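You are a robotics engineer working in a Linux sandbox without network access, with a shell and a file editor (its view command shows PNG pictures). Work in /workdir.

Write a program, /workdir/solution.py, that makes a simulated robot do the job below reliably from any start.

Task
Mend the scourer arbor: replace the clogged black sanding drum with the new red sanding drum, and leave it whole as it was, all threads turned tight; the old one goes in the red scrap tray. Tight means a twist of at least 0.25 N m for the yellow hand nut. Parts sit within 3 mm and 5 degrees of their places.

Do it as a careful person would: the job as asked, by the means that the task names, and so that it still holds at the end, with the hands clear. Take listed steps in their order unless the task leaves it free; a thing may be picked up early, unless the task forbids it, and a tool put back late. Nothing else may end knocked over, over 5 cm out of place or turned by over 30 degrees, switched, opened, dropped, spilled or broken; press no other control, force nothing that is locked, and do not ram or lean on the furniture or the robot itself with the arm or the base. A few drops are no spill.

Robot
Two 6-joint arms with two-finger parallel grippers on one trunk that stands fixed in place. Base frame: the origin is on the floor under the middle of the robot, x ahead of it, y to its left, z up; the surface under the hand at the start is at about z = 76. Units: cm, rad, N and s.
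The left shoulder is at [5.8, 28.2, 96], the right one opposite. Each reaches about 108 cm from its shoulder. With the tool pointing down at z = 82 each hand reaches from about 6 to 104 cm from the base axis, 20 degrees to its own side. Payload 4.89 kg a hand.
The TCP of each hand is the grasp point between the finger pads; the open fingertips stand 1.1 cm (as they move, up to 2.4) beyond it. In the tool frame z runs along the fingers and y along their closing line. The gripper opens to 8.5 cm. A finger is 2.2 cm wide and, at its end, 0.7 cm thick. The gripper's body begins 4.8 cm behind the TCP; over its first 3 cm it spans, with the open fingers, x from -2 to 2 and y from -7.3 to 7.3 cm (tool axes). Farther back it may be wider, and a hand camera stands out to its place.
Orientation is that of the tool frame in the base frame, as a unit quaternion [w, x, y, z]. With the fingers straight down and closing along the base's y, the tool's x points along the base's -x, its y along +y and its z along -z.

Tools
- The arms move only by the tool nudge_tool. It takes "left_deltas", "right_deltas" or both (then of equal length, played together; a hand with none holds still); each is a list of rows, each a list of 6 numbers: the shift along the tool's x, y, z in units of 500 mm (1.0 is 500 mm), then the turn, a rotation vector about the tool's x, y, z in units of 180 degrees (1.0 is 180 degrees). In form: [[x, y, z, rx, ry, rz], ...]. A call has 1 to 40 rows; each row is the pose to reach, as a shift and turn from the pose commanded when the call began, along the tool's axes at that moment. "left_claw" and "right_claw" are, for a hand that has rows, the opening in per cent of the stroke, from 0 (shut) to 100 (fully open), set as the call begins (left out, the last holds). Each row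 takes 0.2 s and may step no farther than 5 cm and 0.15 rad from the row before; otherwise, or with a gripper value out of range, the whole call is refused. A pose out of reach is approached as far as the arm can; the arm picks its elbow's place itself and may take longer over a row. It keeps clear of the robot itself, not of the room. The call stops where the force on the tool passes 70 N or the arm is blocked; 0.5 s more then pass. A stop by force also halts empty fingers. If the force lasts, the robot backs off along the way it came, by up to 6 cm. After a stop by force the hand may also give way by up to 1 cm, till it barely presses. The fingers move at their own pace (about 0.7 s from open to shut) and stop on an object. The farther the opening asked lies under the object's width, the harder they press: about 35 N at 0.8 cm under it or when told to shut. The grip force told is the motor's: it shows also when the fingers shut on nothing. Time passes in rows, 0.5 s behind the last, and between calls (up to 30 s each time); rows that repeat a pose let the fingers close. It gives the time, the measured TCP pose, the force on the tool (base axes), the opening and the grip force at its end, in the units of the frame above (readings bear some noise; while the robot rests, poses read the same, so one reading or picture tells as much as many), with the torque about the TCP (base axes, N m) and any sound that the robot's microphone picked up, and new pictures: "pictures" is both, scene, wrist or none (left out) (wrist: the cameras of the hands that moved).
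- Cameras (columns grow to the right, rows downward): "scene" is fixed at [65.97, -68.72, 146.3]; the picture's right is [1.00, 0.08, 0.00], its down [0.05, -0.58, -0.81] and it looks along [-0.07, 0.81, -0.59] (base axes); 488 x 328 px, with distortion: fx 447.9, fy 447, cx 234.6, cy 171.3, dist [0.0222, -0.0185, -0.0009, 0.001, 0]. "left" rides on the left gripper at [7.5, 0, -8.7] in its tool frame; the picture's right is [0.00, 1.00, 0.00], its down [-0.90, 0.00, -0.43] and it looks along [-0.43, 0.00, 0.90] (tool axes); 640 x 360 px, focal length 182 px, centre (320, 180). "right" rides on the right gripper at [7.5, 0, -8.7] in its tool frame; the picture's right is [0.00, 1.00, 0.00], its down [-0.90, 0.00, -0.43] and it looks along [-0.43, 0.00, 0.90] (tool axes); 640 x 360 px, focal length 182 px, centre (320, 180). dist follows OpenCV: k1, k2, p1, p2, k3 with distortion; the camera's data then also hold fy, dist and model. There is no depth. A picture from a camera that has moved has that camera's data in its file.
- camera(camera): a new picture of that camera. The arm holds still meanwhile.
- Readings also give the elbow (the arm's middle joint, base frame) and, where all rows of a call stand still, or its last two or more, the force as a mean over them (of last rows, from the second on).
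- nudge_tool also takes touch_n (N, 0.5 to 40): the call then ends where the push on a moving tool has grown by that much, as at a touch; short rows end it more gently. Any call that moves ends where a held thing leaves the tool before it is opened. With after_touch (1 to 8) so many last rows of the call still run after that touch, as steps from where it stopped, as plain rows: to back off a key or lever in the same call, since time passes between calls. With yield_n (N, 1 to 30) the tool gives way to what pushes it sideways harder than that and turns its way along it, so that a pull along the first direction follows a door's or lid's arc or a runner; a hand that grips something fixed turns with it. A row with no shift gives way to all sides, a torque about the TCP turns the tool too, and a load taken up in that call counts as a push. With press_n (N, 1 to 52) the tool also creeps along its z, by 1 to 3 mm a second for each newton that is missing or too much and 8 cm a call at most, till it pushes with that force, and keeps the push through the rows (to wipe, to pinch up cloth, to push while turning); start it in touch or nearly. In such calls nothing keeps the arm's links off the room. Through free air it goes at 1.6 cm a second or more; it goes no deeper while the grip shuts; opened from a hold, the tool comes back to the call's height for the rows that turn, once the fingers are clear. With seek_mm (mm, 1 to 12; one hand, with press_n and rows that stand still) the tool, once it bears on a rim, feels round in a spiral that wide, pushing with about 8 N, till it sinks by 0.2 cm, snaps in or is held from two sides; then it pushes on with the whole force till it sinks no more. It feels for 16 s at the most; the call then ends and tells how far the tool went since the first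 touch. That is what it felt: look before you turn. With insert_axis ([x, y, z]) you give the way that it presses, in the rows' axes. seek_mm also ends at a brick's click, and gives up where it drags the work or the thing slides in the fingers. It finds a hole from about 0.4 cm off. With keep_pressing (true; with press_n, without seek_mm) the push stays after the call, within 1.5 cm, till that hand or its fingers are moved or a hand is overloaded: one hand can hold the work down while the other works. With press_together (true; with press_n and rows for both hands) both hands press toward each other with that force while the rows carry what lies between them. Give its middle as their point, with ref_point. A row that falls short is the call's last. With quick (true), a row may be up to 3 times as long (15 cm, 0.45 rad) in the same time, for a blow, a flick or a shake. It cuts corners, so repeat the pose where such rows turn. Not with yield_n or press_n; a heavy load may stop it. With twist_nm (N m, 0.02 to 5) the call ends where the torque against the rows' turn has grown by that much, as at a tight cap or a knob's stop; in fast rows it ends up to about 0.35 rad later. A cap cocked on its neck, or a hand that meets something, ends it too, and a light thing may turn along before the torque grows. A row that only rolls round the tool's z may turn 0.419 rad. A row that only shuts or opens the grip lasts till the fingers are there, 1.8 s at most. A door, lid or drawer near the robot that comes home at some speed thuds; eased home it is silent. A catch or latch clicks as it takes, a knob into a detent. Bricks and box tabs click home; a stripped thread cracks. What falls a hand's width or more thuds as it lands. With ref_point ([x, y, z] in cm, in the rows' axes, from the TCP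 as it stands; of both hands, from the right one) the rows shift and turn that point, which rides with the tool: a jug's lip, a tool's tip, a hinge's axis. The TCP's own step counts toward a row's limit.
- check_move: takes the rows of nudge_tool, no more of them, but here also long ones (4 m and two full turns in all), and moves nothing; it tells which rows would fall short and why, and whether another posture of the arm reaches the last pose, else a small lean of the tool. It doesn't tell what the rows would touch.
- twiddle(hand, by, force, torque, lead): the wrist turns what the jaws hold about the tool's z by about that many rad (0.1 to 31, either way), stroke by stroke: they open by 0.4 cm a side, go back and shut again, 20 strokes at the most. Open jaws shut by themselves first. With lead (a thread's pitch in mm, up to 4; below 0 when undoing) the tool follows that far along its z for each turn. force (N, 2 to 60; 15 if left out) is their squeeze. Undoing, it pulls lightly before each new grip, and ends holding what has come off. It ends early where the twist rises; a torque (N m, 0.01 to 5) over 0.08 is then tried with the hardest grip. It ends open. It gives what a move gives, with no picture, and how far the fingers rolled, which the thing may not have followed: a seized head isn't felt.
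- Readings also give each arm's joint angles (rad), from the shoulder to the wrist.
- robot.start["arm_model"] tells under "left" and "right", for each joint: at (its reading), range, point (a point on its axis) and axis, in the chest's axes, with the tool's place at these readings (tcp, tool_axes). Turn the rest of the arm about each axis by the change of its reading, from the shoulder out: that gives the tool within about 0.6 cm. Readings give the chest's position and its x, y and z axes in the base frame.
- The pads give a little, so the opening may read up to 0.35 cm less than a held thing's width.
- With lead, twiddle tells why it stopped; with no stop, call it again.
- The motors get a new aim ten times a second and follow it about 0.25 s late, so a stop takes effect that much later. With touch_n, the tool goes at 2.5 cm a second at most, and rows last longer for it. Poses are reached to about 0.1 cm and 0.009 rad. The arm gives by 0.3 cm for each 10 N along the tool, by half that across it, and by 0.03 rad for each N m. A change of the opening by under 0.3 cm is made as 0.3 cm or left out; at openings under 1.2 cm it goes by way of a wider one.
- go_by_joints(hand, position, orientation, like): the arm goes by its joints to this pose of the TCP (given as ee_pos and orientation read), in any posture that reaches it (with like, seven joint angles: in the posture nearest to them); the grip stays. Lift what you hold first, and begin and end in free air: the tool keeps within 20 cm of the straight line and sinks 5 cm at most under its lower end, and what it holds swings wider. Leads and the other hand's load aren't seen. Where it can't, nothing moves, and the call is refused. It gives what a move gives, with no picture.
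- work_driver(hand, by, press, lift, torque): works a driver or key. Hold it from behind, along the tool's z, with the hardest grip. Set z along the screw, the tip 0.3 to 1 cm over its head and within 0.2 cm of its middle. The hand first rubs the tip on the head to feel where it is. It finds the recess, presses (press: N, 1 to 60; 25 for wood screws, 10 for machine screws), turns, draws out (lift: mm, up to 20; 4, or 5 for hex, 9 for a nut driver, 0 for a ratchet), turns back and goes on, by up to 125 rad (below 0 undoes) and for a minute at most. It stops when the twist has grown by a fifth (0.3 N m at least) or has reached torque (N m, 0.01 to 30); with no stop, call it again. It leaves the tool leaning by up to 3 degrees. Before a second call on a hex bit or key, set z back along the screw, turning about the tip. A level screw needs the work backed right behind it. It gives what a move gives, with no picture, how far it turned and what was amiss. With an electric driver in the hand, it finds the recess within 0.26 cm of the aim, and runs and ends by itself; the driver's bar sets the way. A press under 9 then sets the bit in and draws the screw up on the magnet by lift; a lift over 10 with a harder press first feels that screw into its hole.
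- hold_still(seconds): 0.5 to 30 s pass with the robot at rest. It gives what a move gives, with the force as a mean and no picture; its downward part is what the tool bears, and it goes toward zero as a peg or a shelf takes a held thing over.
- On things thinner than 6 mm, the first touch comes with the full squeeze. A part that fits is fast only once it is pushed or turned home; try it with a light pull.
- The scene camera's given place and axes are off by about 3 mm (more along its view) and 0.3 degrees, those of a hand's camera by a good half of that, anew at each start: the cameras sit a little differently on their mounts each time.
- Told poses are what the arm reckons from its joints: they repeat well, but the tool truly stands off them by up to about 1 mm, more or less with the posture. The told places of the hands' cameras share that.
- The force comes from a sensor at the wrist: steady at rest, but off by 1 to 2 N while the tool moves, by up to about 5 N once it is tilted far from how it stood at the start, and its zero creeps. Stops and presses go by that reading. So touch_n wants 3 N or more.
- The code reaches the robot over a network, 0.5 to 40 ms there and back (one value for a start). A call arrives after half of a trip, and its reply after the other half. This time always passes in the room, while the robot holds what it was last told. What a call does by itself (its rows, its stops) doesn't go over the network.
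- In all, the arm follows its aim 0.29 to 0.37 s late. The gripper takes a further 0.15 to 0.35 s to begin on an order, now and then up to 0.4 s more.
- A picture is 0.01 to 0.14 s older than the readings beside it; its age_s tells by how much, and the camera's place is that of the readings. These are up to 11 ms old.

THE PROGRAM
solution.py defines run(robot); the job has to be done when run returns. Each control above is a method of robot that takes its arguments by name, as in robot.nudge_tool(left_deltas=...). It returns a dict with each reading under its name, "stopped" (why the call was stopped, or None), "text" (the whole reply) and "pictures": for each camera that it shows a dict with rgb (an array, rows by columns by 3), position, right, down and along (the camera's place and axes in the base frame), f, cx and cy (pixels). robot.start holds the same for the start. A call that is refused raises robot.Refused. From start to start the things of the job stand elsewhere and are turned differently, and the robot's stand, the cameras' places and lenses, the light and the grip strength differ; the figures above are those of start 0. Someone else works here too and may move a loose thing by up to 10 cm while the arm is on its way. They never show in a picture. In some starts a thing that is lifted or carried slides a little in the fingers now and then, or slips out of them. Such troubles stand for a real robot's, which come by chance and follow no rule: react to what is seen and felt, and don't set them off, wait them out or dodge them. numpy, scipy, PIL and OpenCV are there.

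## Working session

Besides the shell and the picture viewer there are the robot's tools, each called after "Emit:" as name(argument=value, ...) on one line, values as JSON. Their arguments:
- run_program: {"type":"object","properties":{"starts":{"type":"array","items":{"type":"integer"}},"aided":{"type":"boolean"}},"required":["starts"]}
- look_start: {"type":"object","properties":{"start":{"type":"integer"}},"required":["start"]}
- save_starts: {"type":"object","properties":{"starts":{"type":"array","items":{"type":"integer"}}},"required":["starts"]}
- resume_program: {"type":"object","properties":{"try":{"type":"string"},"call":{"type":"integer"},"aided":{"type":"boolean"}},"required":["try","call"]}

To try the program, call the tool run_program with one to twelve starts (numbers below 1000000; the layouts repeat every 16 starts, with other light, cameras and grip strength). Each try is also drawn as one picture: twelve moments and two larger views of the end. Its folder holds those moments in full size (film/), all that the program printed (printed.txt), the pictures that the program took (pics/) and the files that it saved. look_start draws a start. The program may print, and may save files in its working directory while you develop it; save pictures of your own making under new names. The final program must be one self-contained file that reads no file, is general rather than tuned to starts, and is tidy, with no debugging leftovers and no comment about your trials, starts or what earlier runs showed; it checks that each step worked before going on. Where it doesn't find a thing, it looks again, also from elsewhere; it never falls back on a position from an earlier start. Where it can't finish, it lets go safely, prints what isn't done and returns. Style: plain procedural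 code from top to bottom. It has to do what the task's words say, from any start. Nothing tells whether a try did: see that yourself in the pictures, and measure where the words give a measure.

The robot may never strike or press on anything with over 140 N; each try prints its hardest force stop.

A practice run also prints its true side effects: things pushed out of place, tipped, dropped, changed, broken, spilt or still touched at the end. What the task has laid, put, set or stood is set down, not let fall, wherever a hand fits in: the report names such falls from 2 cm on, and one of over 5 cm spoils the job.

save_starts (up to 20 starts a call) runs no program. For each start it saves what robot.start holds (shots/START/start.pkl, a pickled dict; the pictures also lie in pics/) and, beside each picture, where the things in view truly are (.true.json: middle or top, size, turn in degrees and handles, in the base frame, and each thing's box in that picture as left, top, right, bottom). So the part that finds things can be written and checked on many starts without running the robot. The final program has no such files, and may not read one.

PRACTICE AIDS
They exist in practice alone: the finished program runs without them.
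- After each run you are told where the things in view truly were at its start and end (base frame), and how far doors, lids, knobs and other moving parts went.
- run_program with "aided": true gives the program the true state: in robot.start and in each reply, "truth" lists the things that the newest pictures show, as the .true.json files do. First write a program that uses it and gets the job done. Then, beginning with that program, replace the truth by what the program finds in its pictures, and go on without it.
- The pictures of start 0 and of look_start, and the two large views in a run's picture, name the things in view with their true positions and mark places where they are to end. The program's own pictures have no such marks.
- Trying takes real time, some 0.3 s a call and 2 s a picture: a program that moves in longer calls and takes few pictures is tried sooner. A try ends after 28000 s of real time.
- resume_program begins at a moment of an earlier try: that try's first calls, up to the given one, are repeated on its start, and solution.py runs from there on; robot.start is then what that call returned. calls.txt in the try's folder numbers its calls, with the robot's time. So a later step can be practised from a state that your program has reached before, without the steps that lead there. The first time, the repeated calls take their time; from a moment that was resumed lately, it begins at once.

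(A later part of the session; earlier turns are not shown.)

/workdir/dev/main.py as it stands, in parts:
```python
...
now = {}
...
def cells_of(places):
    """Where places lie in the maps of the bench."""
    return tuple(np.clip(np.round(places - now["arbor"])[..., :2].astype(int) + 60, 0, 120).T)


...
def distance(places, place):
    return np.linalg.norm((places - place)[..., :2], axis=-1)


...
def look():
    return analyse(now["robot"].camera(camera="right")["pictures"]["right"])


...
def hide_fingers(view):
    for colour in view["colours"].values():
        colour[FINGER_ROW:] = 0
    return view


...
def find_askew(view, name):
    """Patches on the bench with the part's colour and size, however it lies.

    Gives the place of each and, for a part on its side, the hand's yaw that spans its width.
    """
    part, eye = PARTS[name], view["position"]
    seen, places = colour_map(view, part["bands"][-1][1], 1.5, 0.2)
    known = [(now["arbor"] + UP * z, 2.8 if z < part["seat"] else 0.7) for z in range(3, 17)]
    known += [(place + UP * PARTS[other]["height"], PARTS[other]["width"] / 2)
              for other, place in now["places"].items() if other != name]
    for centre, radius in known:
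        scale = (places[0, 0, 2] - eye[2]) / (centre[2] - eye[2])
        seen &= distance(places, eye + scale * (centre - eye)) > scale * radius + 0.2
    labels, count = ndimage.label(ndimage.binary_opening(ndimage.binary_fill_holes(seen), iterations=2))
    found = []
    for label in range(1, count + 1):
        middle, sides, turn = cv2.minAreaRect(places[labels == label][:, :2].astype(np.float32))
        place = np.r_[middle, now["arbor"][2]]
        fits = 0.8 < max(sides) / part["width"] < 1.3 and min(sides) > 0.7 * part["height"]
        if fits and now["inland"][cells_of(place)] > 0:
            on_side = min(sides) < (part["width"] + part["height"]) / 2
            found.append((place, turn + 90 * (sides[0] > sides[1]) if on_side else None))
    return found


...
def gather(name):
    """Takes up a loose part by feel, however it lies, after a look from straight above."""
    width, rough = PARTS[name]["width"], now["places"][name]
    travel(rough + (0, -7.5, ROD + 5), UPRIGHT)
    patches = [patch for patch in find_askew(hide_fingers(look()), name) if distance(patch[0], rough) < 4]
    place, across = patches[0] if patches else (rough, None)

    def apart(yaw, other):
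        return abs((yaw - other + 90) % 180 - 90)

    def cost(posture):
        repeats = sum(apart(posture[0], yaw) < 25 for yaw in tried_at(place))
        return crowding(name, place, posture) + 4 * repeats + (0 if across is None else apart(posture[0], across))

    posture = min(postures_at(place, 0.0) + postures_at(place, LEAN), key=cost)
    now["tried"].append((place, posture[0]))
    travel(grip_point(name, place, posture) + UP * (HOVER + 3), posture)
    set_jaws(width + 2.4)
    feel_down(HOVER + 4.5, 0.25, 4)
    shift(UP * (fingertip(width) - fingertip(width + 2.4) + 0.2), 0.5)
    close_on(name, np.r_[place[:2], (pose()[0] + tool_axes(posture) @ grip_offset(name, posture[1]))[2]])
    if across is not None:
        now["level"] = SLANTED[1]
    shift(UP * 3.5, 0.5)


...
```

```bash
cd /workdir && sed -n 680,1000p dev/main.py; echo ------; cat dev/tail.py; echo ------; cat dev/inject.py; echo -----; cat dev/test_askew.py
```

```text
    def cost(posture):
        repeats = sum(apart(posture[0], yaw) < 25 for yaw in tried_at(place))
        return crowding(name, place, posture) + 4 * repeats + (0 if across is None else apart(posture[0], across))

    posture = min(postures_at(place, 0.0) + postures_at(place, LEAN), key=cost)
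    now["tried"].append((place, posture[0]))
    travel(grip_point(name, place, posture) + UP * (HOVER + 3), posture)
    set_jaws(width + 2.4)
    feel_down(HOVER + 4.5, 0.25, 4)
    shift(UP * (fingertip(width) - fingertip(width + 2.4) + 0.2), 0.5)
    close_on(name, np.r_[place[:2], (pose()[0] + tool_axes(posture) @ grip_offset(name, posture[1]))[2]])
    if across is not None:
        now["level"] = SLANTED[1]
    shift(UP * 3.5, 0.5)


def set_down(place, posture, play_room, leeway):
    """Lowers the held part onto a place and lets go. Keeps hold and tells so if it touches too early."""
    name = now["held"]
    travel(place + UP * HOVER - tool_axes(posture) @ now["offset"], posture)
    see_grip()
    touched = feel_down(held_place()[2] - place[2] - 0.8, 0.4) or feel_down(2.5)
    if not touched or held_place()[2] - place[2] > leeway:
        shift(UP * 3, 1)
        return False
    now["places"][name], now["tried"] = np.r_[held_place()[:2], place[2]], []
    set_jaws(PARTS[name]["width"] + play_room)
    shift(UP * HOVER, 1.5)
    return True


def park():
    name, tilt = now["held"], now["level"]
    for spot, leeway in zip(itertools.cycle(parking_spots(name, tilt)), (0.9, 2.0, 3.5)):
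        if set_down(spot, free_posture(name, spot, tilt), 1.6, leeway):
            return
    raise Failed(f"no place was found to put the {name} down")


def scrap():
    """Sets the held drum into the tray, after a last look at the tray from close by."""
    tilt = now["level"]
    travel(now["tray"] + (0, -12, ROD + 5), (-90, tilt))
    tray = find_tray(look(), HELD_ROW)
    now["tray"] = now["tray"] if tray is None else tray
    place = now["tray"] + UP * TRAY_FLOOR
    posture = min(postures_at(place, tilt), key=lambda posture: crowding("old drum", place, posture, "tray"))
    if tilt != 0 and crowding("old drum", place, posture, "tray") > 0:
        park()
    elif not set_down(place, posture, 0.8, 1.2):
        raise Trouble("it did not come to rest on the tray's floor")


def grip_on_rod(name):
    part = PARTS[name]
    posture, rod = part["posture"], now["rod"][part["posture"]]
    height = now["on rod"][2] - rod[2]
    place = rod + UP * (part["seat"] if height < part["seat"] + SEATED else height)
    target = grip_point(name, place, posture)
    travel(grip_point(name, rod + UP * (ROD + 2), posture), posture)
    set_jaws(part["width"] + 2)
    if feel_down(pose()[0][2] - target[2] - 0.6, 0.5, 5) or feel_down(pose()[0][2] - target[2], 0.15, 5):
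        if pose()[0][2] > target[2] + 0.25:
            raise Trouble("the fingers met something on the way down")
    close_on(name, place)


def lift_off_rod():
    """Draws the held part up off the rod. Tells whether it came free."""
    way = now["arbor"][2] + ROD + 1 - held_place()[2]
    return way < 0 or not shift(UP * way, 0.45, touch_n=12)


def aim_at_rod(name):
    """Brings the held part's hole over the end of the rod."""
    posture = PARTS[name]["posture"]
    over = now["rod"][posture] + UP * (ROD + 0.7)
    travel(over + UP * 2 - tool_axes(posture) @ now["offset"], posture)
    for _ in range(4):
        if not see_grip():
            raise Trouble("it is not seen between the fingers")
        miss = over - held_place()
        if np.linalg.norm(miss[:2]) < 0.04 and abs(miss[2]) < 0.5:
            return
        shift(miss, 1)


def thread_on(name):
    """Lowers the held part along the rod until it rests, feeling for the hole where it catches."""
    height = THREAD_START if name == "nut" else PARTS[name]["seat"]
    rest = now["arbor"][2] + height
    stages = ((max(ROD - 3 - height, 0.7), 0.13), (0.7, 0.4), (-2.0, 0.12))
    gap = np.inf
    for _ in range(6):
        if not any(feel_down(held_place()[2] - rest - until, step) for until, step in stages):
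            raise Trouble("it met nothing on the way down")
        earlier, gap = gap, held_place()[2] - rest
        if gap < 0.35:
            return
        if gap > earlier - 0.8:
            break
        play(np.zeros((3, 6)), press_n=7, seek_mm=4, insert_axis=[float(v) for v in pose()[1].T @ -UP])
    if gap > 1.6 or name == "nut":
        raise Trouble("it does not slide down the rod")


def unscrew():
    for _ in range(5):
        if call("twiddle", hand="right", by=-31, lead=-PITCH_MM, force=30)["stopped"]:
            break
    close_on("nut", now["rod"][UPRIGHT] + UP * THREAD_START)


def tighten():
    """Screws the nut down, then turns it on by hair's breadths and notes the twist that it bears."""
    now["held"] = None
    for _ in range(5):
        if call("twiddle", hand="right", by=31, lead=PITCH_MM, force=30, torque=TWIST)["stopped"]:
            break
    idle = now["reply"]["right_wrist_torque"][2]
    close_on("nut", now["rod"][UPRIGHT] + UP * PARTS["nut"]["seat"])
    for _ in range(40):
        now["twist"] = call("hold_still", seconds=0.5)["right_wrist_torque"][2] - idle
        if now["twist"] > 0.33:
            return
        play([[0, 0, 0, 0, 0, 0.004 / np.pi]] * 2)


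def let_go():
    """Puts down whatever is still held, as safely as can be, and lifts the hand."""
    for _ in range(3):
        name, now["held"] = now["held"], None
        try:
            call("hold_still", seconds=1.5)
            if name and gripping():
                now["held"] = name
                on_rod = distance(held_place(), now["arbor"]) < 2
                if lift_off_rod() if on_rod else held_place()[2] > now["arbor"][2] + 2.5:
                    park()
                else:
                    feel_down(ROD, 0.4)
                    set_jaws(PARTS[name]["width"] + 1.6)
            shift(UP * 3, 1)
            return
        except Trouble:
            continue


# ---------------------------------------------------------------- the job

def take_off(name):
    if now["on rod"] is None:
        gather(name)
    else:
        grip_on_rod(name)
        if name == "nut":
            unscrew()
        if not lift_off_rod():
            raise Trouble("it binds on the rod")
    if name == "old drum":
        scrap()
    else:
        park()


def is_off(name):
    if name not in now["places"]:
        return False
    if name == "old drum":
        return distance(now["places"][name], now["tray"]) < 3.5
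    return distance(now["places"][name], now["arbor"]) > AT_FOOT and not now["askew"]


def put_on(name):
    part = PARTS[name]
    if now["on rod"] is None:
        place = now["places"][name]
        posture = free_posture(name, place, part["posture"][1])
        if posture is None or tried_at(place) or not is_off(name):
            take_off(name)
            return
        pick(name, posture)
        aim_at_rod(name)
    elif name == "nut":
        grip_on_rod(name)
    else:
        take_off(name)
        return
    thread_on(name)
    if name == "nut":
        tighten()
    set_jaws(part["width"] + 1.6)


def is_on(name):
    if now["on rod"] is None or now["on rod"][2] - now["arbor"][2] > PARTS[name]["seat"] + SEATED:
        return False
    return name != "nut" or now["twist"] > 0.3


def work_on(name, action, is_done):
    """Repeats an action on a part, each time after a new look, until a look shows it done."""
    now["tried"] = []
    for _ in range(TRIES):
        survey(name)
        if is_done(name):
            return
        try:
            action(name)
        except Trouble as trouble:
            print(f"The {name}: {trouble}. Looking again.")
            let_go()
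    survey(name)
    if not is_done(name):
        raise Failed(f"the {name} could not be brought to its place")


def run(robot):
    now.clear()
    now.update(robot=robot, reply=robot.start, wood=WOOD, mount=np.zeros(6), rod={}, places={},
               tray=None, held=None, twist=0.0)
    steps = [(f"take off the {name}", name, take_off, is_off) for name in KEPT]
    steps.append(("put the old drum in the tray", "old drum", take_off, is_off))
    steps += [(f"fit the {name}", name, put_on, is_on) for name in ["new drum"] + KEPT[::-1]]
    steps.append(("see that the old drum is in the tray", "old drum", take_off, is_off))
    try:
        clear_left_arm()
        locate_arbor()
        measure_arbor()
        map_bench()
        survey("new drum")
        while steps:
            work_on(*steps[0][1:])
            steps.pop(0)
        print(f"Done: the arbor is whole, its nut bears {now['twist']:.2f} N m, and the old drum is in the tray.")
    except (Failed, Trouble, robot.Refused) as reason:
        print(f"Stopped: {reason}. Not done: {'; '.join(step[0] for step in steps)}.")
        try:
            let_go()
        except (Failed, robot.Refused) as reason:
            print(f"The hand could not let go: {reason}.")
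------


# ---- development only: tracing
import functools as _ft, os as _os
np.set_printoptions(precision=2, suppress=True, linewidth=200)
_log = open("trace.txt", "w")
_count = [0]
def _say(*a):
    print(f"{now['reply']['t']:6.0f}", *a, file=_log, flush=True)
def _rel(x):
    if isinstance(x, np.ndarray) and x.shape == (3,) and "arbor" in now and x[2] > 50: return x - now["arbor"]
    return x
def _short(x):
    if isinstance(x, dict): return "view"
    if isinstance(x, np.ndarray) and x.size > 6: return f"<{len(x)}>"
    if isinstance(x, (tuple, list)): return "(" + " ".join(_short(y) for y in x) + ")"
    if isinstance(x, float): return f"{x:.2f}"
    return str(_rel(x)) if not callable(x) else x.__name__
def _wrap(name, enter=False):
    f = globals()[name]
    @_ft.wraps(f)
    def g(*a, **k):
        if enter: _say("==", name, _short(a))
        r = f(*a, **k)
        if not enter: _say("  ", name, _short(a), "->", _short(r))
        return r
    globals()[name] = g
for _n in "fit_part find_on_rod find_askew parking_spots feel_down".split(): _wrap(_n)
for _n in "take_off put_on gather pick set_down scrap grip_on_rod aim_at_rod thread_on unscrew tighten let_go lift_off_rod".split(): _wrap(_n, True)
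_call, _look, _survey, _measure, _see = call, look, survey, measure_arbor, see_grip
def call(control, **k):
    r = _call(control, **k)
    heard = [l for l in r["text"].split("\n") if l.startswith("heard")]
    if r["stopped"] or heard or control == "twiddle" or "press_n" in k or "right_claw" in k or (k.get("right_deltas") and len(k["right_deltas"]) == 2 and k["right_deltas"][0][:5] == [0] * 5):
        _say("   call", control, [x for x in k if "deltas" not in x], _rel(pose()[0]), "F", r.get("right_mean force", r["right_ft_force"]), "Tz", r["right_wrist_torque"][2], "w", r["right_gripper_width"], "g", r["right_grip_force"], (r["stopped"] or "")[:130], heard or "", r.get("fingers rolled", ""))
    return r
def look():
    import pickle
    r = now["robot"].camera(camera="right")
    p = r["pictures"]["right"]
    _count[0] += 1
    d = dict(p, truth=r.get("truth"), now={k: v for k, v in now.items() if k not in ("robot", "reply", "overview")}, tcp=pose())
    pickle.dump(d, open(f"p{_count[0]:03d}.pkl", "wb"))
    now["truth"] = r.get("truth")
    _say("   look", _count[0])
    return analyse(p)
def _true(name):
    key = {"upper spacer": "spacer", "lower spacer": "spacer", "old drum": "black", "new drum": "new red", "blue drum": "blue", "felt bob": "felt"}.get(name, name)
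    return [(np.array(t["centre"]) - UP * PARTS[name]["height"] / 2 - now["arbor"], t.get("tilt")) for t in now["truth"] or [] if key in t["name"] and "size" in t]
def survey(name):
    try: _survey(name)
    finally: _say("survey", name, "rod", _rel(now["on rod"]), "tray", _rel(now["tray"]), {k: tuple(np.round(_rel(v)[:2], 1).tolist()) for k, v in now["places"].items()}, _true(name) or "")
def measure_arbor():
    _measure()
    _say("arbor", now["arbor"], "mount", now["mount"] * [1, 1, 1, 57, 57, 57], {k: v - now["arbor"] for k, v in now["rod"].items()}, "wood", now["wood"])
def see_grip():
    r = _see()
    _say("   grip", r, "off-nominal", pose()[1] @ (now["offset"] - grip_offset(now["held"], now["level"])), "at", _rel(held_place()), _true(now["held"]) or "")
    return r
------

# ---- development only: fault injection to exercise the recovery
_rng = np.random.default_rng()
_play = play
_P = 0.10
def play(rows, **options):
    if now["held"] and not options and len(rows) > 4 and _rng.random() < _P:
        rows = np.array(rows); k = int(_rng.integers(2, len(rows) - 1))
        _play(rows[:k])
        name = now["held"]; step = (rows[k] - rows[k - 1]) * (k < len(rows) - 4)
        _say("INJECT", name, _rel(held_place()))
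        w = PARTS[name]["width"]
        call("nudge_tool", right_deltas=[list(map(float, step * j)) for j in (1, 2, 3)], right_claw=(w + 0.7) / 8.5 * 100)
        call("nudge_tool", right_deltas=[[0] * 6] * 3, right_claw=(w - PARTS[name]["squeeze"]) / 8.5 * 100)
        call("hold_still", seconds=1.5)
        raise Trouble("injected slip")
    return _play(rows, **options)
-----
import sys,glob,pickle,time,numpy as np
sys.path.insert(0,'dev'); import main as M; from crops import *
key = {"lower spacer": "spacer","upper spacer":"spacer", "old drum": "black", "new drum": "new red", "blue drum": "blue", "felt bob": "felt","nut":"nut","flange":"flange"}
n=miss=0; errs=[]
for run in sys.argv[1:]:
    seen=set()
    for nm,on,p in surveys(run):
        d=load(p)
        if on or not d['truth']: continue
        v=M.hide_fingers(M.analyse(d)); A=M.now['arbor']
        T=[t for t in d['truth'] if key[nm] in t['name'] and 'centre' in t and M.distance(np.array(t['centre']),A)>1]
        if 'spacer' in nm and len(T)>1 and nm in M.now['places']: T=[min(T,key=lambda t:M.distance(np.array(t['centre']),M.now['places'][nm]))]
        t0=time.time(); f=M.find_askew(v,nm); dt=time.time()-t0
        good=[x for x in f if any(M.distance(x[0],np.array(t['centre']))<1.5 for t in T)]
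        n+=1
        if good: errs.append(min(M.distance(good[0][0],np.array(t['centre'])) for t in T))
        if not good or len(f)>len(good) or good[0][1] is not None or any(3<t['tilt']<177 for t in T):
            print(p[5:],nm,[((np.array(t['centre'])-A).round(1).tolist(),t['tilt']) for t in T],[((x[0]-A)[:2].round(1).tolist(),x[1]) for x in f])
print(n,len(errs),np.percentile(errs,[50,90,100]),dt)
```

```bash
cd /workdir && cat dev/crops.py && cat dev/tr.sh && cat dev/last.py && timeout 550 python dev/test_askew.py runs/014_start1[0-5] 2>&1 | cut -c1-220 | tail -60
```

```text
import sys, pickle, numpy as np, cv2
sys.path.insert(0,'dev'); import main as M
def load(path):
    d=pickle.load(open(path,'rb')); M.now.clear(); M.now.update(d['now']); return d
def crop(path, centre=(0,0,9), half=32, scale=5):
    d=load(path); v=M.placed_camera(d, M.now['mount'])
    c=M.project(v, M.now['arbor']+np.array(centre)).round().astype(int)
    im=np.pad(d['rgb'],((half,half),(half,half),(0,0)))[c[1]:c[1]+2*half, c[0]:c[0]+2*half]
    im=cv2.resize(im,None,fx=scale,fy=scale,interpolation=cv2.INTER_CUBIC)
    cv2.putText(im,path.replace('runs/','')[:-4],(2,12),0,0.4,(0,255,0))
    return im
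def sheet(ims, cols, out='pics/m.png'):
    while len(ims)%cols: ims.append(np.zeros_like(ims[0]))
    cv2.imwrite(out, np.vstack([np.hstack(ims[i:i+cols]) for i in range(0,len(ims),cols)])[...,::-1])
def surveys(run):
    last=None
    for l in open(run+'/trace.txt'):
        w=l.split()
        if len(w)>2 and w[1]=='look': last=int(w[2])
        if len(w)>2 and w[1]=='survey': yield l.split('survey ')[1].split(' rod')[0], 'rod None' not in l, f"{run}/p{last:03d}.pkl"
if __name__=='__main__':
    ims=[]
    for run in sys.argv[1:]:
        s=list(surveys(run))
        for nm in ('lower spacer','upper spacer'):
            x=[p for n,on,p in s if n==nm]
            ims+=[crop(x[-2]),crop(x[-1])]
    sheet(ims,4)
#!/bin/bash
# usage: tr.sh run from to
awk -v a=$2 -v b=$3 '$1>=a && $1<=b' runs/$1/trace.txt | grep -v "find_on_rod" | sed 's/stopped in row [0-9]* (right hand)://; s/the force on the tool changed.*/TOUCH/; s/tray \[[^]]*\] //; s/array//g; s/call nudge_tool//; s/  */ /g' | cut -c1-${4:-220}
import sys,glob,pickle,numpy as np
sys.path.insert(0,'dev'); import main as M; from crops import *
ims=[]
for run in sys.argv[1:]:
    s=list(surveys(run))
    ps=[p for p in sorted(glob.glob(run+'/p*.pkl')) if np.linalg.norm(load(p)['tcp'][0]-M.now.get('arbor',0)-M.VIEWPOINTS[0])<1]
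    p=ps[-1]; d=load(p)
    print(run,[(t['name'][:12],(np.array(t['centre'])-M.now['arbor']).round(1).tolist(),t['tilt']) for t in d['truth'] or [] if t.get('tilt',0)>3 and 'arton' not in t['name'] and 'sole' not in t['name'] and 'leaf' not in t['name']])
    ims.append(crop(p,(-3,0,0),70,3))
sheet(ims,3)
014_start10/p022.pkl upper spacer [([8.0, -6.9, 0.7], 0)] [([1.8, -25.5], None), ([7.8, -7.1], None)]
014_start10/p028.pkl lower spacer [([5.1, -21.9, 0.7], 0)] []
014_start10/p032.pkl old drum [([-9.9, 25.2, 2.0], 0)] []
014_start10/p039.pkl lower spacer [([5.1, -21.9, 0.7], 0)] [([2.1, -25.4], None)]
014_start10/p053.pkl upper spacer [([8.0, -6.9, 0.7], 0)] [([1.9, -25.7], None), ([7.7, -7.1], None)]
014_start10/p055.pkl upper spacer [([8.0, -6.9, 0.7], 0)] [([2.0, -25.6], None), ([7.7, -7.1], None)]
014_start11/p023.pkl upper spacer [([-0.0, -14.0, 0.7], 0)] [([-0.0, -14.1], None), ([1.8, -25.6], None)]
014_start11/p025.pkl blue drum [([-6.9, 0.7, 1.9], 19)] [([-5.9, 0.6], None)]
014_start11/p028.pkl lower spacer [([8.1, -6.9, 0.7], 0)] [([1.7, -25.6], None), ([8.1, -7.2], None)]
014_start11/p032.pkl old drum [([-9.7, 25.1, 2.0], 0)] [([0.5, 35.5], 149.7435531616211)]
014_start11/p039.pkl lower spacer [([8.1, -6.9, 0.7], 0)] [([2.0, -25.7], None), ([8.1, -7.2], None)]
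014_start11/p047.pkl blue drum [([-6.9, 0.7, 1.9], 19)] [([-6.4, 0.6], None)]
014_start11/p049.pkl blue drum [([-6.9, 0.7, 1.9], 19)] [([-6.3, 0.8], None)]
014_start11/p051.pkl blue drum [([-6.9, 0.7, 1.9], 19)] [([-6.3, 0.6], None)]
014_start11/p053.pkl blue drum [([-6.9, 0.7, 1.9], 19)] [([-6.3, 0.6], None)]
014_start11/p055.pkl blue drum [([-6.9, 0.7, 1.9], 19)] [([-6.3, 0.6], None)]
014_start11/p057.pkl blue drum [([-6.9, 0.7, 1.9], 19)] [([-6.4, 0.6], None)]
014_start11/p059.pkl blue drum [([-6.9, 0.7, 1.9], 19)] [([-6.3, 0.7], None)]
014_start12/p023.pkl upper spacer [([-10.9, 3.1, 0.7], 0)] [([-10.8, 2.9], None), ([2.0, -25.5], None)]
014_start12/p029.pkl lower spacer [([-14.0, 12.0, 0.7], 0)] [([-13.8, 11.6], None), ([-0.4, -28.4], 36.02733612060547), ([1.9, -25.5], None)]
014_start12/p031.pkl old drum [([-6.9, 5.9, 2.3], 162)] [([-6.5, 6.2], None)]
014_start12/p036.pkl old drum [([-8.9, 25.1, 2.0], 180)] []
014_start13/p019.pkl felt bob [([1.7, 8.2, 1.8], 16)] [([1.7, 8.7], None), ([12.4, 25.9], 0.0)]
014_start13/p022.pkl upper spacer [([-0.0, -13.9, 0.7], 0)] [([-0.1, -14.0], None), ([1.9, -25.5], None)]
014_start13/p028.pkl lower spacer [([8.0, -6.8, 0.7], 0)] [([2.0, -25.5], None), ([7.8, -7.0], None)]
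014_start13/p030.pkl old drum [([-3.8, 5.2, 2.8], 180)] [([-3.2, 5.7], None), ([5.1, 35.2], 135.0)]
014_start14/p020.pkl felt bob [([3.0, 11.0, 1.1], 0)] [([3.1, 11.0], None), ([7.1, -27.8], 180.0)]
014_start14/p023.pkl upper spacer [([7.9, -7.0, 0.7], 0)] [([2.1, -25.6], 134.99990844726562), ([7.8, -6.9], None)]
014_start14/p029.pkl lower spacer [([8.1, -17.0, 0.7], 0)] [([2.2, -25.5], 134.99990844726562), ([8.0, -17.0], None)]
014_start14/p033.pkl old drum [([-9.9, 25.5, 2.0], 0)] []
014_start14/p045.pkl lower spacer [([8.1, -17.0, 0.7], 0)] [([7.9, -16.9], None), ([7.1, -26.6], 180.0)]
014_start14/p060.pkl upper spacer [([7.9, -7.0, 0.7], 0)] [([1.9, -25.4], 168.69013214111328), ([7.7, -6.9], None)]
014_start14/p068.pkl felt bob [([3.0, 11.0, 1.1], 0)] [([3.3, 10.9], None), ([7.1, -27.7], 7.1250457763671875)]
014_start14/p073.pkl felt bob [([3.1, 7.3, 1.9], 19)] [([3.6, 8.6], 92.86240911483765)]
014_start14/p075.pkl felt bob [([3.1, 7.3, 1.9], 19)] [([3.6, 8.6], 92.86240911483765), ([7.0, -27.8], 180.0)]
014_start14/p077.pkl felt bob [([3.1, 7.3, 1.9], 19)] [([3.5, 8.5], None), ([7.0, -27.6], 176.18590545654297)]
014_start14/p079.pkl felt bob [([3.1, 7.3, 1.9], 19)] [([3.6, 8.5], None)]
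014_start14/p081.pkl felt bob [([3.1, 7.3, 1.9], 19)] [([3.5, 8.5], None)]
014_start15/p018.pkl nut [([-28.4, 22.7, -75.1], 180)] []
84 77 [0.24943413 0.7979738  1.32109543] 0.3355700969696045
```

```bash
cd /workdir && python - <<'EOF'
import re
s=open('dev/main.py').read()
s=s.replace('''        if fits and now["inland"][cells_of(place)] > 0:''','''        if fits and now["inland"][cells_of(place)] > 2:''')
s=s.replace('''    patches = [patch for patch in find_askew(hide_fingers(look()), name) if distance(patch[0], rough) < 4]
    place, across = patches[0] if patches else (rough, None)
''','''    patches = [patch for patch in find_askew(hide_fingers(look()), name) if distance(patch[0], rough) < 3]
    place, across = min(patches, key=lambda patch: distance(patch[0], rough), default=(rough, None))
''')
open('dev/main.py','w').write(s)
EOF
sed -i 's/^_P = .*/_P = 0.06/' dev/inject.py
cat dev/main.py dev/tail.py dev/inject.py > solution.py && python -c "import ast;ast.parse(open('solution.py').read())"
```

```text
(no output)
```

Emit:
run_program(starts=[16,17,18,19,20,21], aided=true)

```text
start 16: the program ran to its end; ended at 533 s after 185 calls; force stops 0; side effects: arbor worn was dropped, not set down; picture: runs/015_start16/film.png
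truly, at the start (base frame, cm): new red sanding drum middle [57.1, -12.9, 77.5], turned 39.0 degrees; arbor spacer middle [61.0, -1.0, 83.2], turned -90.0 degrees; blue sanding drum middle [61.0, -1.0, 85.0], turned -90.0 degrees; felt bob middle [61.0, -1.0, 88.4], turned -90.0 degrees; arbor flange middle [61.0, -1.0, 89.9], turned -90.0 degrees; yellow hand nut middle [61.0, -1.0, 91.3], turned -90.0 degrees; clogged black sanding drum middle [61.0, -1.0, 81.1], turned -90.0 degrees; red scrap tray top [51.0, 24.0, 76.4], turned -90.0 degrees; red scrap tray middle [51.0, 24.0, 77.5], turned -90.0 degrees; low carton front flap middle [81.2, -26.0, 81.9], turned to -60.0 degrees (shut 0.0, open 150.0); low carton left flap middle [91.5, -11.5, 91.4], turned to 110.0 degrees (shut 0.0, open 150.0); arbor leaflet middle [92.9, 11.3, 89.3], turned -55.0 degrees
truly, at the end (base frame, cm): new red sanding drum middle [57.1, -12.9, 77.5], turned 39.0 degrees; arbor spacer middle [47.0, -12.9, 76.6], turned -90.0 degrees; blue sanding drum middle [64.2, -18.9, 77.2], turned -90.0 degrees; arbor spacer middle [67.0, -10.0, 76.6], turned -105.0 degrees; felt bob middle [64.1, 11.0, 77.0], turned -90.0 degrees; arbor flange middle [51.1, -4.1, 76.5], turned -15.0 degrees; yellow hand nut middle [53.0, 6.0, 76.9], turned 105.0 degrees; clogged black sanding drum middle [16.7, -197.2, 2.7], turned 84.0 degrees; red scrap tray top [51.0, 24.0, 76.4], turned -90.0 degrees; red scrap tray middle [51.0, 24.0, 77.5], turned -90.0 degrees
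truly, parts that move: low carton front flap turns from 0 (shut) to 150 (open) degrees: -60 at the start, -60 to -60 on the way, -60 at the end; low carton left flap turns from 0 (shut) to 150 (open) degrees: 110 at the start, 110 to 110 on the way, 110 at the end; low carton right flap turns from 0 (shut) to 150 (open) degrees: 176 at the start, 176 to 176 on the way, 176 at the end; low carton back flap turns from 0 (shut) to 150 (open) degrees: 125 at the start, 125 to 125 on the way, 125 at the end
The old drum: injected slip. Looking again.
Stopped: the old drum was not found. Not done: put the old drum in the tray; fit the new drum; fit the lower spacer; fit the blue drum; fit the upper spacer; fit the felt bob; fit the flange; fit the nut; see that the old drum is in the tray.

start 17: the program ran to its end; ended at 920 s after 357 calls; force stops 0; side effects: none; picture: runs/015_start17/film.png
truly, at the start (base frame, cm): new red sanding drum middle [64.6, -15.4, 77.5], turned 142.0 degrees; blue sanding drum middle [76.0, 4.0, 85.0], turned -90.0 degrees; felt bob middle [76.0, 4.0, 88.4], turned -90.0 degrees; arbor flange middle [76.0, 4.0, 89.9], turned -90.0 degrees; yellow hand nut middle [76.0, 4.0, 91.3], turned -90.0 degrees; clogged black sanding drum middle [76.0, 4.0, 81.1], turned -90.0 degrees; red scrap tray top [66.0, 29.0, 76.4], turned -90.0 degrees; red scrap tray middle [66.0, 29.0, 77.5], turned -90.0 degrees
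truly, at the end (base frame, cm): new red sanding drum middle [76.0, 4.0, 81.1], turned 142.0 degrees; arbor spacer middle [68.6, 7.1, 76.6], turned -94.0 degrees; blue sanding drum middle [80.0, -12.9, 77.2], turned -90.0 degrees; arbor spacer middle [82.9, -4.0, 76.6], turned 0.0 degrees; felt bob middle [66.0, 0.9, 77.0], turned -15.0 degrees; arbor flange middle [67.9, 10.9, 76.5], turned -75.0 degrees; yellow hand nut middle [72.7, -6.0, 76.9], turned -136.0 degrees; clogged black sanding drum middle [66.4, 29.4, 77.9], turned -90.0 degrees; red scrap tray top [66.1, 29.0, 76.4], turned -90.0 degrees; low carton left flap middle [106.5, -6.5, 91.4], turned to 110.0 degrees (shut 0.0, open 150.0); low carton front flap middle [96.2, -21.0, 81.9], turned to -60.0 degrees (shut 0.0, open 150.0)
truly, parts that move: low carton left flap turns from 0 (shut) to 150 (open) degrees: 110 at the start, 110 to 110 on the way, 110 at the end; low carton front flap turns from 0 (shut) to 150 (open) degrees: -60 at the start, -60 to -60 on the way, -60 at the end; low carton back flap turns from 0 (shut) to 150 (open) degrees: 125 at the start, 125 to 125 on the way, 125 at the end; low carton right flap turns from 0 (shut) to 150 (open) degrees: 176 at the start, 176 to 176 on the way, 176 at the end
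The lower spacer: injected slip. Looking again.
The lower spacer: the fingers did not close on it. Looking again.
The lower spacer: it slipped out of the fingers. Looking again.
The lower spacer: the fingers did not close on it. Looking again.
The lower spacer: the fingers did not close on it. Looking again.
The lower spacer: the fingers did not close on it. Looking again.
The lower spacer: the fingers did not close on it. Looking again.
The lower spacer: the fingers did not close on it. Looking again.
The lower spacer: the fingers did not close on it. Looking again.
Stopped: the lower spacer could not be brought to its place. Not done: fit the lower spacer; fit the blue drum; fit the upper spacer; fit the felt bob; fit the flange; fit the nut; see that the old drum is in the tray.

start 18: the program ran to its end; ended at 1226 s after 464 calls; force stops 0; side effects: none; picture: runs/015_start18/film.png
truly, at the start (base frame, cm): new red sanding drum middle [72.1, -14.5, 77.5], turned -123.0 degrees; blue sanding drum middle [66.0, -1.0, 85.0], turned -90.0 degrees; felt bob middle [66.0, -1.0, 88.4], turned -90.0 degrees; arbor flange middle [66.0, -1.0, 89.9], turned -90.0 degrees; yellow hand nut middle [66.0, -1.0, 91.3], turned -90.0 degrees; clogged black sanding drum middle [66.0, -1.0, 81.1], turned -90.0 degrees; red scrap tray top [56.0, 24.0, 76.4], turned -90.0 degrees; low carton front flap middle [86.2, -26.0, 81.9], turned to -60.0 degrees (shut 0.0, open 150.0); red scrap tray middle [56.0, 24.0, 77.5], turned -90.0 degrees; tipped sole middle [59.7, -64.2, 86.7], turned -34.0 degrees; low carton left flap middle [96.5, -11.5, 91.4], turned to 110.0 degrees (shut 0.0, open 150.0)
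truly, at the end (base frame, cm): new red sanding drum middle [66.0, -1.0, 81.1], turned -123.0 degrees; blue sanding drum middle [66.0, -1.0, 85.0], turned -91.0 degrees; felt bob middle [66.0, -1.0, 88.4], turned -91.0 degrees; arbor flange middle [66.0, -1.0, 89.9], turned -90.0 degrees; yellow hand nut middle [66.0, -1.0, 91.3], turned 42.0 degrees; clogged black sanding drum middle [56.2, 24.6, 77.9], turned -90.0 degrees; red scrap tray top [56.0, 24.0, 76.4], turned -90.0 degrees; low carton left flap middle [96.5, -11.5, 91.4], turned to 110.0 degrees (shut 0.0, open 150.0); low carton front flap middle [86.2, -26.0, 81.9], turned to -60.0 degrees (shut 0.0, open 150.0)
truly, parts that move: low carton front flap turns from 0 (shut) to 150 (open) degrees: -60 at the start, -60 to -60 on the way, -60 at the end; low carton left flap turns from 0 (shut) to 150 (open) degrees: 110 at the start, 110 to 110 on the way, 110 at the end; low carton right flap turns from 0 (shut) to 150 (open) degrees: 176 at the start, 176 to 176 on the way, 176 at the end; low carton back flap turns from 0 (shut) to 150 (open) degrees: 125 at the start, 125 to 125 on the way, 125 at the end
The lower spacer: injected slip. Looking again.
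The lower spacer: injected slip. Looking again.
Done: the arbor is whole, its nut bears 0.37 N m, and the old drum is in the tray.

start 19: the program ran to its end; ended at 1183 s after 439 calls; force stops 0; side effects: none; picture: runs/015_start19/film.png
truly, at the start (base frame, cm): new red sanding drum middle [61.6, -23.6, 77.5], turned -95.0 degrees; arbor spacer middle [56.0, -1.0, 83.2], turned -90.0 degrees; blue sanding drum middle [56.0, -1.0, 85.0], turned -90.0 degrees; felt bob middle [56.0, -1.0, 88.4], turned -90.0 degrees; arbor flange middle [56.0, -1.0, 89.9], turned -90.0 degrees; yellow hand nut middle [56.0, -1.0, 91.3], turned -90.0 degrees; clogged black sanding drum middle [56.0, -1.0, 81.1], turned -90.0 degrees; red scrap tray top [46.0, 24.0, 76.4], turned -90.0 degrees; red scrap tray middle [46.0, 24.0, 77.5], turned -90.0 degrees
truly, at the end (base frame, cm): new red sanding drum middle [56.0, -1.0, 81.1], turned -97.0 degrees; arbor spacer middle [56.0, -1.0, 83.2], turned -57.0 degrees; blue sanding drum middle [56.0, -1.0, 85.0], turned -89.0 degrees; felt bob middle [56.0, -1.0, 88.4], turned -90.0 degrees; arbor flange middle [56.0, -1.0, 89.9], turned -91.0 degrees; yellow hand nut middle [56.0, -1.0, 91.3], turned 49.0 degrees; clogged black sanding drum middle [46.2, 24.4, 77.9], turned -90.0 degrees; red scrap tray top [46.1, 24.0, 76.4], turned -90.0 degrees; low carton left flap middle [86.5, -11.5, 91.4], turned to 110.0 degrees (shut 0.0, open 150.0); low carton front flap middle [76.2, -26.0, 81.9], turned to -60.0 degrees (shut 0.0, open 150.0)
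truly, parts that move: low carton front flap turns from 0 (shut) to 150 (open) degrees: -60 at the start, -60 to -60 on the way, -60 at the end; low carton left flap turns from 0 (shut) to 150 (open) degrees: 110 at the start, 110 to 110 on the way, 110 at the end; low carton back flap turns from 0 (shut) to 150 (open) degrees: 125 at the start, 125 to 125 on the way, 125 at the end; low carton right flap turns from 0 (shut) to 150 (open) degrees: 176 at the start, 176 to 176 on the way, 176 at the end
The lower spacer: injected slip. Looking again.
The new drum: the arm was stopped on its way. Looking again.
The lower spacer: injected slip. Looking again.
Done: the arbor is whole, its nut bears 0.36 N m, and the old drum is in the tray.

start 20: the program ran to its end; ended at 1334 s after 508 calls; force stops 0; side effects: none; picture: runs/015_start20/film.png
truly, at the start (base frame, cm): new red sanding drum middle [71.3, -18.3, 77.5], turned -179.0 degrees; blue sanding drum middle [71.0, 4.0, 85.0], turned -90.0 degrees; felt bob middle [71.0, 4.0, 88.4], turned -90.0 degrees; arbor flange middle [71.0, 4.0, 89.9], turned -90.0 degrees; yellow hand nut middle [71.0, 4.0, 91.3], turned -90.0 degrees; clogged black sanding drum middle [71.0, 4.0, 81.1], turned -90.0 degrees; red scrap tray top [61.0, 29.0, 76.4], turned -90.0 degrees; red scrap tray middle [61.0, 29.0, 77.5], turned -90.0 degrees
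truly, at the end (base frame, cm): new red sanding drum middle [71.0, 4.0, 81.1], turned -180.0 degrees; blue sanding drum middle [71.0, 4.0, 85.0], turned -90.0 degrees; felt bob middle [71.0, 4.0, 88.4], turned -124.0 degrees; arbor flange middle [71.0, 4.0, 89.9], turned -90.0 degrees; yellow hand nut middle [71.0, 4.0, 91.3], turned 42.0 degrees; clogged black sanding drum middle [61.2, 29.5, 77.9], turned -93.0 degrees; red scrap tray top [61.1, 29.0, 76.4], turned -90.0 degrees; low carton left flap middle [101.5, -6.5, 91.4], turned to 110.0 degrees (shut 0.0, open 150.0); low carton front flap middle [91.2, -21.0, 81.9], turned to -60.0 degrees (shut 0.0, open 150.0)
truly, parts that move: low carton left flap turns from 0 (shut) to 150 (open) degrees: 110 at the start, 110 to 110 on the way, 110 at the end; low carton front flap turns from 0 (shut) to 150 (open) degrees: -60 at the start, -60 to -60 on the way, -60 at the end; low carton right flap turns from 0 (shut) to 150 (open) degrees: 176 at the start, 176 to 176 on the way, 176 at the end; low carton back flap turns from 0 (shut) to 150 (open) degrees: 125 at the start, 125 to 125 on the way, 125 at the end
The old drum: injected slip. Looking again.
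The lower spacer: injected slip. Looking again.
The lower spacer: injected slip. Looking again.
The upper spacer: injected slip. Looking again.
Done: the arbor is whole, its nut bears 0.52 N m, and the old drum is in the tray.

start 21: the program ran to its end; ended at 1269 s after 473 calls; force stops 0; side effects: none; picture: runs/015_start21/film.png
truly, at the start (base frame, cm): new red sanding drum middle [80.0, -17.2, 77.5], turned -88.0 degrees; arbor spacer middle [76.0, -1.0, 83.2], turned -90.0 degrees; blue sanding drum middle [76.0, -1.0, 85.0], turned -90.0 degrees; felt bob middle [76.0, -1.0, 88.4], turned -90.0 degrees; arbor flange middle [76.0, -1.0, 89.9], turned -90.0 degrees; yellow hand nut middle [76.0, -1.0, 91.3], turned -90.0 degrees; clogged black sanding drum middle [76.0, -1.0, 81.1], turned -90.0 degrees; red scrap tray top [66.0, 24.0, 76.4], turned -90.0 degrees; red scrap tray middle [66.0, 24.0, 77.5], turned -90.0 degrees
truly, at the end (base frame, cm): new red sanding drum middle [76.0, -1.0, 81.1], turned -89.0 degrees; arbor spacer middle [76.0, -1.0, 83.2], turned -96.0 degrees; blue sanding drum middle [76.0, -1.0, 85.0], turned -105.0 degrees; felt bob middle [76.0, -1.0, 88.4], turned -121.0 degrees; arbor flange middle [76.0, -1.1, 89.9], turned -90.0 degrees; yellow hand nut middle [76.0, -1.0, 91.3], turned 41.0 degrees; clogged black sanding drum middle [66.3, 24.6, 77.9], turned -90.0 degrees; red scrap tray top [66.1, 24.0, 76.4], turned -90.0 degrees; low carton left flap middle [106.5, -11.5, 91.4], turned to 110.0 degrees (shut 0.0, open 150.0); low carton front flap middle [96.2, -26.0, 81.9], turned to -60.0 degrees (shut 0.0, open 150.0)
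truly, parts that move: low carton front flap turns from 0 (shut) to 150 (open) degrees: -60 at the start, -60 to -60 on the way, -60 at the end; low carton left flap turns from 0 (shut) to 150 (open) degrees: 110 at the start, 110 to 110 on the way, 110 at the end; low carton back flap turns from 0 (shut) to 150 (open) degrees: 125 at the start, 125 to 125 on the way, 125 at the end; low carton right flap turns from 0 (shut) to 150 (open) degrees: 176 at the start, 176 to 176 on the way, 176 at the end
The lower spacer: injected slip. Looking again.
The lower spacer: injected slip. Looking again.
The lower spacer: injected slip. Looking again.
The felt bob: injected slip. Looking again.
Done: the arbor is whole, its nut bears 0.59 N m, and the old drum is in the tray.
```

```bash
cd /workdir && grep -n "INJECT" runs/015_start*/trace.txt | cut -c1-120; t=$(grep INJECT runs/015_start17/trace.txt | awk '{print $1}'); dev/tr.sh 015_start17 $t $((t+130)) 200
```

```text
runs/015_start16/trace.txt:179:   502 INJECT old drum [-2.59  3.61 18.63]
runs/015_start17/trace.txt:240:   621 INJECT lower spacer [-3.03  2.7  18.94]
runs/015_start18/trace.txt:238:   601 INJECT lower spacer [10.04 -4.97  1.12]
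runs/015_start18/trace.txt:274:   683 INJECT lower spacer [ 7.05 -9.99  1.15]
runs/015_start19/trace.txt:158:   460 INJECT lower spacer [ -6.   -19.03   8.54]
runs/015_start19/trace.txt:267:   671 INJECT lower spacer [ -5.35 -18.92   0.75]
runs/015_start20/trace.txt:179:   504 INJECT old drum [-8.65 12.26 18.83]
runs/015_start20/trace.txt:259:   643 INJECT lower spacer [ 9.98 -4.09 10.14]
runs/015_start20/trace.txt:276:   684 INJECT lower spacer [10.09 -3.4   3.05]
runs/015_start20/trace.txt:379:   866 INJECT upper spacer [-0.07 10.89  1.03]
runs/015_start21/trace.txt:232:   593 INJECT lower spacer [-14.82  14.1    1.07]
runs/015_start21/trace.txt:251:   632 INJECT lower spacer [-15.11  14.41   7.86]
runs/015_start21/trace.txt:287:   707 INJECT lower spacer [  4.1  -16.03   1.12]
runs/015_start21/trace.txt:426:   950 INJECT felt bob [ -4.62 -13.05  18.75]
 621 INJECT lower spacer [-3.03 2.7 18.94]
 622 ['right_claw'] [-2.96 1.9 21.54] F [-1.6, 0.44, -0.12] Tz -0.18 w 3.88 g 0.1 ['heard: thud'] 
 624 ['right_claw'] [-2.97 1.9 21.54] F [-1.58, 0.45, -0.01] Tz -0.18 w 2.2 g 0.0 
 626 == let_go ()
 636 ['right_claw'] [ -4.04 -10.03 32.04] F [-0.36, 0.76, -0.46] Tz 0.0 w 8.53 g 0.0 
 636 look 45
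 636 survey lower spacer rod None {'nut': (-3.4, -9.8), 'flange': (-8.0, 7.3), 'felt bob': (-10.0, -3.0), 'upper spacer': (6.8, -7.9), 'blue drum': (3.6, -16.9), 'old drum': (-9.3, 25.0), 'lower space
 636 == put_on (lower spacer)
 636 == take_off (lower spacer)
 636 == gather (lower spacer)
 640 look 46
 640 find_askew (view lower spacer) -> (([-7.4 3.6 0. ] None))
 646 ['right_claw'] [-7.63 3.96 10.27] F [0.75, 0.95, 0.76] Tz -0.08 w 5.64 g 0.0 
 653 ['touch_n'] [-7.64 4. 3.48] F [-0.6, 0.2, 1.8] Tz -0.03 w 5.64 g 0.0 TOUCH
 653 feel_down (9.00 0.25 4) -> True
 657 ['right_claw'] [-7.64 3.92 4.05] F [0.79, 1.24, 1.01] Tz -0.08 w 2.24 g 0.1 
 658 ['right_claw'] [-7.64 3.92 4.05] F [0.77, 1.42, 0.65] Tz -0.06 w 2.24 g 0.1 
 660 ['right_claw'] [-7.64 3.92 4.05] F [0.77, 1.42, 0.69] Tz -0.06 w 4.72 g 0.1 
 660 == let_go ()
 671 ['right_claw'] [-3.96 -9.99 32.03] F [-0.21, 0.63, -0.09] Tz -0.02 w 8.53 g 0.0 
 671 look 47
 671 survey lower spacer rod None {'nut': (-3.1, -9.8), 'flange': (-8.0, 6.9), 'felt bob': (-10.0, -3.0), 'upper spacer': (6.8, -7.9), 'blue drum': (3.6, -16.9), 'old drum': (-9.3, 25.0), 'lower space
 671 == put_on (lower spacer)
 671 == take_off (lower spacer)
 671 == gather (lower spacer)
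 675 look 48
 675 find_askew (view lower spacer) -> (([-8.5 3.1 0. ] None) ([ 6.17 -14.14 0. ] 79.70))
 681 ['right_claw'] [-8.46 3.51 10.34] F [1.14, 1.09, 1.03] Tz -0.03 w 5.64 g 0.1 
 688 ['touch_n'] [-8.48 3.54 2.76] F [0.6, 1.1, 1.4] Tz -0.02 w 5.64 g 0.7 TOUCH
 688 feel_down (9.00 0.25 4) -> True
 691 ['right_claw'] [-8.47 3.58 3.46] F [0.57, 0.73, 2.41] Tz -0.1 w 3.08 g 33.3 
 692 [] [-8.48 3.53 4.37] F [0.7, 1.7, 0.6] Tz -0.06 w 2.16 g 0.1 the held thing left the tool; the commanded pose is now the measured one 
 694 == let_go ()
 706 ['right_claw'] [ -4.03 -10.01 32.04] F [0.13, 0.49, -0.4] Tz -0.02 w 8.48 g 0.0 
 706 look 49
 706 survey lower spacer rod None {'nut': (-3.1, -9.8), 'flange': (-7.7, 6.9), 'felt bob': (-10.0, -3.0), 'upper spacer': (6.8, -7.9), 'blue drum': (3.6, -16.9), 'old drum': (-9.3, 25.0), 'lower space
 706 == put_on (lower spacer)
 706 == take_off (lower spacer)
 706 == gather (lower spacer)
 709 look 50
 709 find_askew (view lower spacer) -> (([-7.7 2.9 0. ] None) ([ 6.11 -14.17 0. ] 71.57))
 718 ['right_claw'] [-7.98 2.57 10.35] F [-0.74, 0.34, 0.4] Tz -0.07 w 5.6 g 0.1 
 725 ['touch_n'] [-7.97 2.52 2.94] F [-0.9, 0.4, 1.8] Tz -0.04 w 5.6 g 0.0 TOUCH
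 725 feel_down (9.00 0.25 4) -> True
 729 ['right_claw'] [-7.97 2.48 3.81] F [-1.71, -0.42, 3.53] Tz -0.09 w 2.24 g 1.1 
 730 ['right_claw'] [-7.97 2.48 3.81] F [-1.91, -0.5, 4.7] Tz -0.09 w 2.24 g 1.1 
 733 ['right_claw'] [-7.99 2.47 3.82] F [-0.72, 0.66, -0.37] Tz -0.1 w 4.72 g 0.1 
 733 == let_go ()
 743 ['right_claw'] [-4. -9.9 32.05] F [-0.11, 0.77, -0.32] Tz -0.03 w 8.53 g 0.1 
 743 look 51
 743 survey lower spacer rod None {'nut': (-3.1, -10.1), 'flange': (-8.0, 6.9), 'felt bob': (-9.6, -3.0), 'upper spacer': (6.8, -7.9), 'blue drum': (3.6, -16.9), 'old drum': (-9.3, 25.0), 'lower space
 743 == put_on (lower spacer)
 743 == take_off (lower spacer)
 743 == gather (lower spacer)
 747 look 52
 747 find_askew (view lower spacer) -> (([-7.3 3.1 0. ] None) ([ 3.75 -5.25 0. ] 135.00) ([ 6.33 -14.17 0. ] 79.70))
```

```bash
cd /workdir && t=$(grep "== let_go" runs/015_start19/trace.txt | sed -n 2p | awk '{print $1}'); dev/tr.sh 015_start19 $((t-25)) $((t+30)) 300
```

```text
 523 ['right_claw'] [ -3.96 -10. 31.97] F [-0.12, 0.25, 0.14] Tz -0.03 w 8.52 g 0.1 
 523 look 33
 523 survey old drum rod None {'new drum': (5.5, -22.5), 'nut': (-3.0, -10.0), 'flange': (-7.9, 7.0), 'felt bob': (-10.1, -3.1), 'upper spacer': (2.9, 11.1), 'blue drum': (6.6, -7.9), 'lower spacer': (-5.4, -18.7), 'old drum': (-9.5, 25.0)} [(([-9.76, 25.53, 0.46]), 0)]
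 525 look 34
 525 survey new drum rod None {'new drum': (5.5, -22.5), 'nut': (-3.0, -10.0), 'flange': (-7.9, 7.0), 'felt bob': (-10.1, -3.1), 'upper spacer': (2.9, 11.1), 'blue drum': (6.6, -7.9), 'lower spacer': (-5.4, -18.7), 'old drum': (-9.5, 25.0)} [(([ 5.64, -22.47, 0.06]), 0)]
 525 == put_on (new drum)
 525 == pick (new drum (-135.00 45.00))
 533 ['right_claw'] [ 4.94 -22.98 6.99] F [0.82, 0.42, -0.45] Tz 0.02 w 7.64 g 0.0 
 533 look 35
 533 fit_part (view new drum [ 5.65 -22.55 0. ] 0.60) -> [ 5.6 -22.55 0. ]
 537 feel_down (3.45 0.35 5) -> False
 540 ['right_claw'] [ 5.16 -22.99 2.52] F [0.37, 0.66, 0.6] Tz -0.05 w 5.28 g 9.2 
 542 [] [ 5.21 -23.02 4.05] F [0.7, -0.1, -0.6] Tz -0.03 w 5.24 g 3.8 the held thing left the tool; the commanded pose is now the measured one 
 544 == let_go ()
 547 ['touch_n'] [ 5.18 -23.02 4.02] F [-0.2, 0.9, -0.9] Tz -0.1 w 5.24 g 4.1 TOUCH
 547 feel_down (16.30 0.40) -> True
 549 ['right_claw'] [ 5.18 -23.02 4.02] F [-0.29, 0.83, -1.08] Tz -0.11 w 7.2 g 0.1 
 559 ['right_claw'] [ -4.02 -10.01 31.94] F [0.06, -0.21, -0.01] Tz 0.02 w 8.52 g 0.1 
 559 look 36
 559 survey new drum rod None {'nut': (-3.0, -10.0), 'flange': (-8.3, 7.0), 'felt bob': (-10.1, -3.1), 'upper spacer': (2.9, 10.8), 'blue drum': (6.6, -7.9), 'lower spacer': (-5.4, -18.7), 'old drum': (-9.9, 25.0), 'new drum': (5.5, -22.5)} [(([ 5.74, -22.47, 0.06]), 0)]
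 559 == put_on (new drum)
 559 == take_off (new drum)
 559 == gather (new drum)
 562 look 37
 562 find_askew (view new drum) -> (([ 5.7 -22.6 0. ] None))
 566 ['right_claw'] [ 5.74 -22.57 9.85] F [-0.74, -0.77, -0.19] Tz -0.01 w 8.0 g 0.1 
 574 ['touch_n'] [ 5.74 -22.57 1.33] F [0.3, 0.0, 1.5] Tz 0.0 w 8.04 g 0.2 TOUCH
 574 feel_down (9.00 0.25 4) -> True
```

```bash
cd /workdir && grep -H "left the tool\|heard: thud" runs/01[0-5]_*/trace.txt | cut -c6-190 | sed 's/call nudge_tool//; s/  */ /g; s/stopped in row \([0-9]*\) (right hand):/row \1/; s/the held thing left.*/LEFT/' | grep -v "right_claw.*g 0.[0-9] \['heard"
```

```text
010_start3/trace.txt: 871 ['press_n', 'seek_mm', 'insert_axis'] [ 0.14 -0.13 13.43] F [-1.28, -1.84, 4.28] Tz 0.0 w 5.36 g 6.1 row 3 the he
013_start2/trace.txt: 817 ['press_n', 'seek_mm', 'insert_axis'] [-0.05 0.51 17.37] F [-1.48, -1.07, 6.19] Tz 0.0 w 5.38 g 3.8 row 3 the he
013_start2/trace.txt: 827 ['press_n', 'seek_mm', 'insert_axis'] [-0.08 0.66 16.38] F [-0.47, -0.9, 4.51] Tz 0.0 w 5.25 g 2.4 row 3 the hel
013_start5/trace.txt: 335 ['touch_n'] [-0.07 0.05 16.37] F [-0.2, 0.7, -1.3] Tz -0.01 w 5.21 g 0.0 row 7 LEFT
013_start6/trace.txt: 341 ['touch_n'] [ 0.09 0.04 15. ] F [1.0, 0.6, -0.4] Tz 0.0 w 5.36 g 4.6 row 4 LEFT
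013_start8/trace.txt: 820 ['press_n', 'seek_mm', 'insert_axis'] [ 0.08 -0.28 13.44] F [0.88, 2.0, 3.69] Tz 0.02 w 5.36 g 5.0 row 3 the held
013_start9/trace.txt: 596 [] [ -2.96 -11.3 21.57] F [0.4, 1.8, 2.5] Tz 0.08 w 2.24 g 0.1 row 4 LEFT
014_start12/trace.txt: 270 ['touch_n'] [-7.98 -7.99 4.32] F [0.1, 0.2, 2.2] Tz 0.01 w 2.66 g 0.1 row 10 LEFT
015_start17/trace.txt: 692 [] [-8.48 3.53 4.37] F [0.7, 1.7, 0.6] Tz -0.06 w 2.16 g 0.1 row 3 LEFT
015_start19/trace.txt: 542 [] [ 5.21 -23.02 4.05] F [0.7, -0.1, -0.6] Tz -0.03 w 5.24 g 3.8 row 5 LEFT
```

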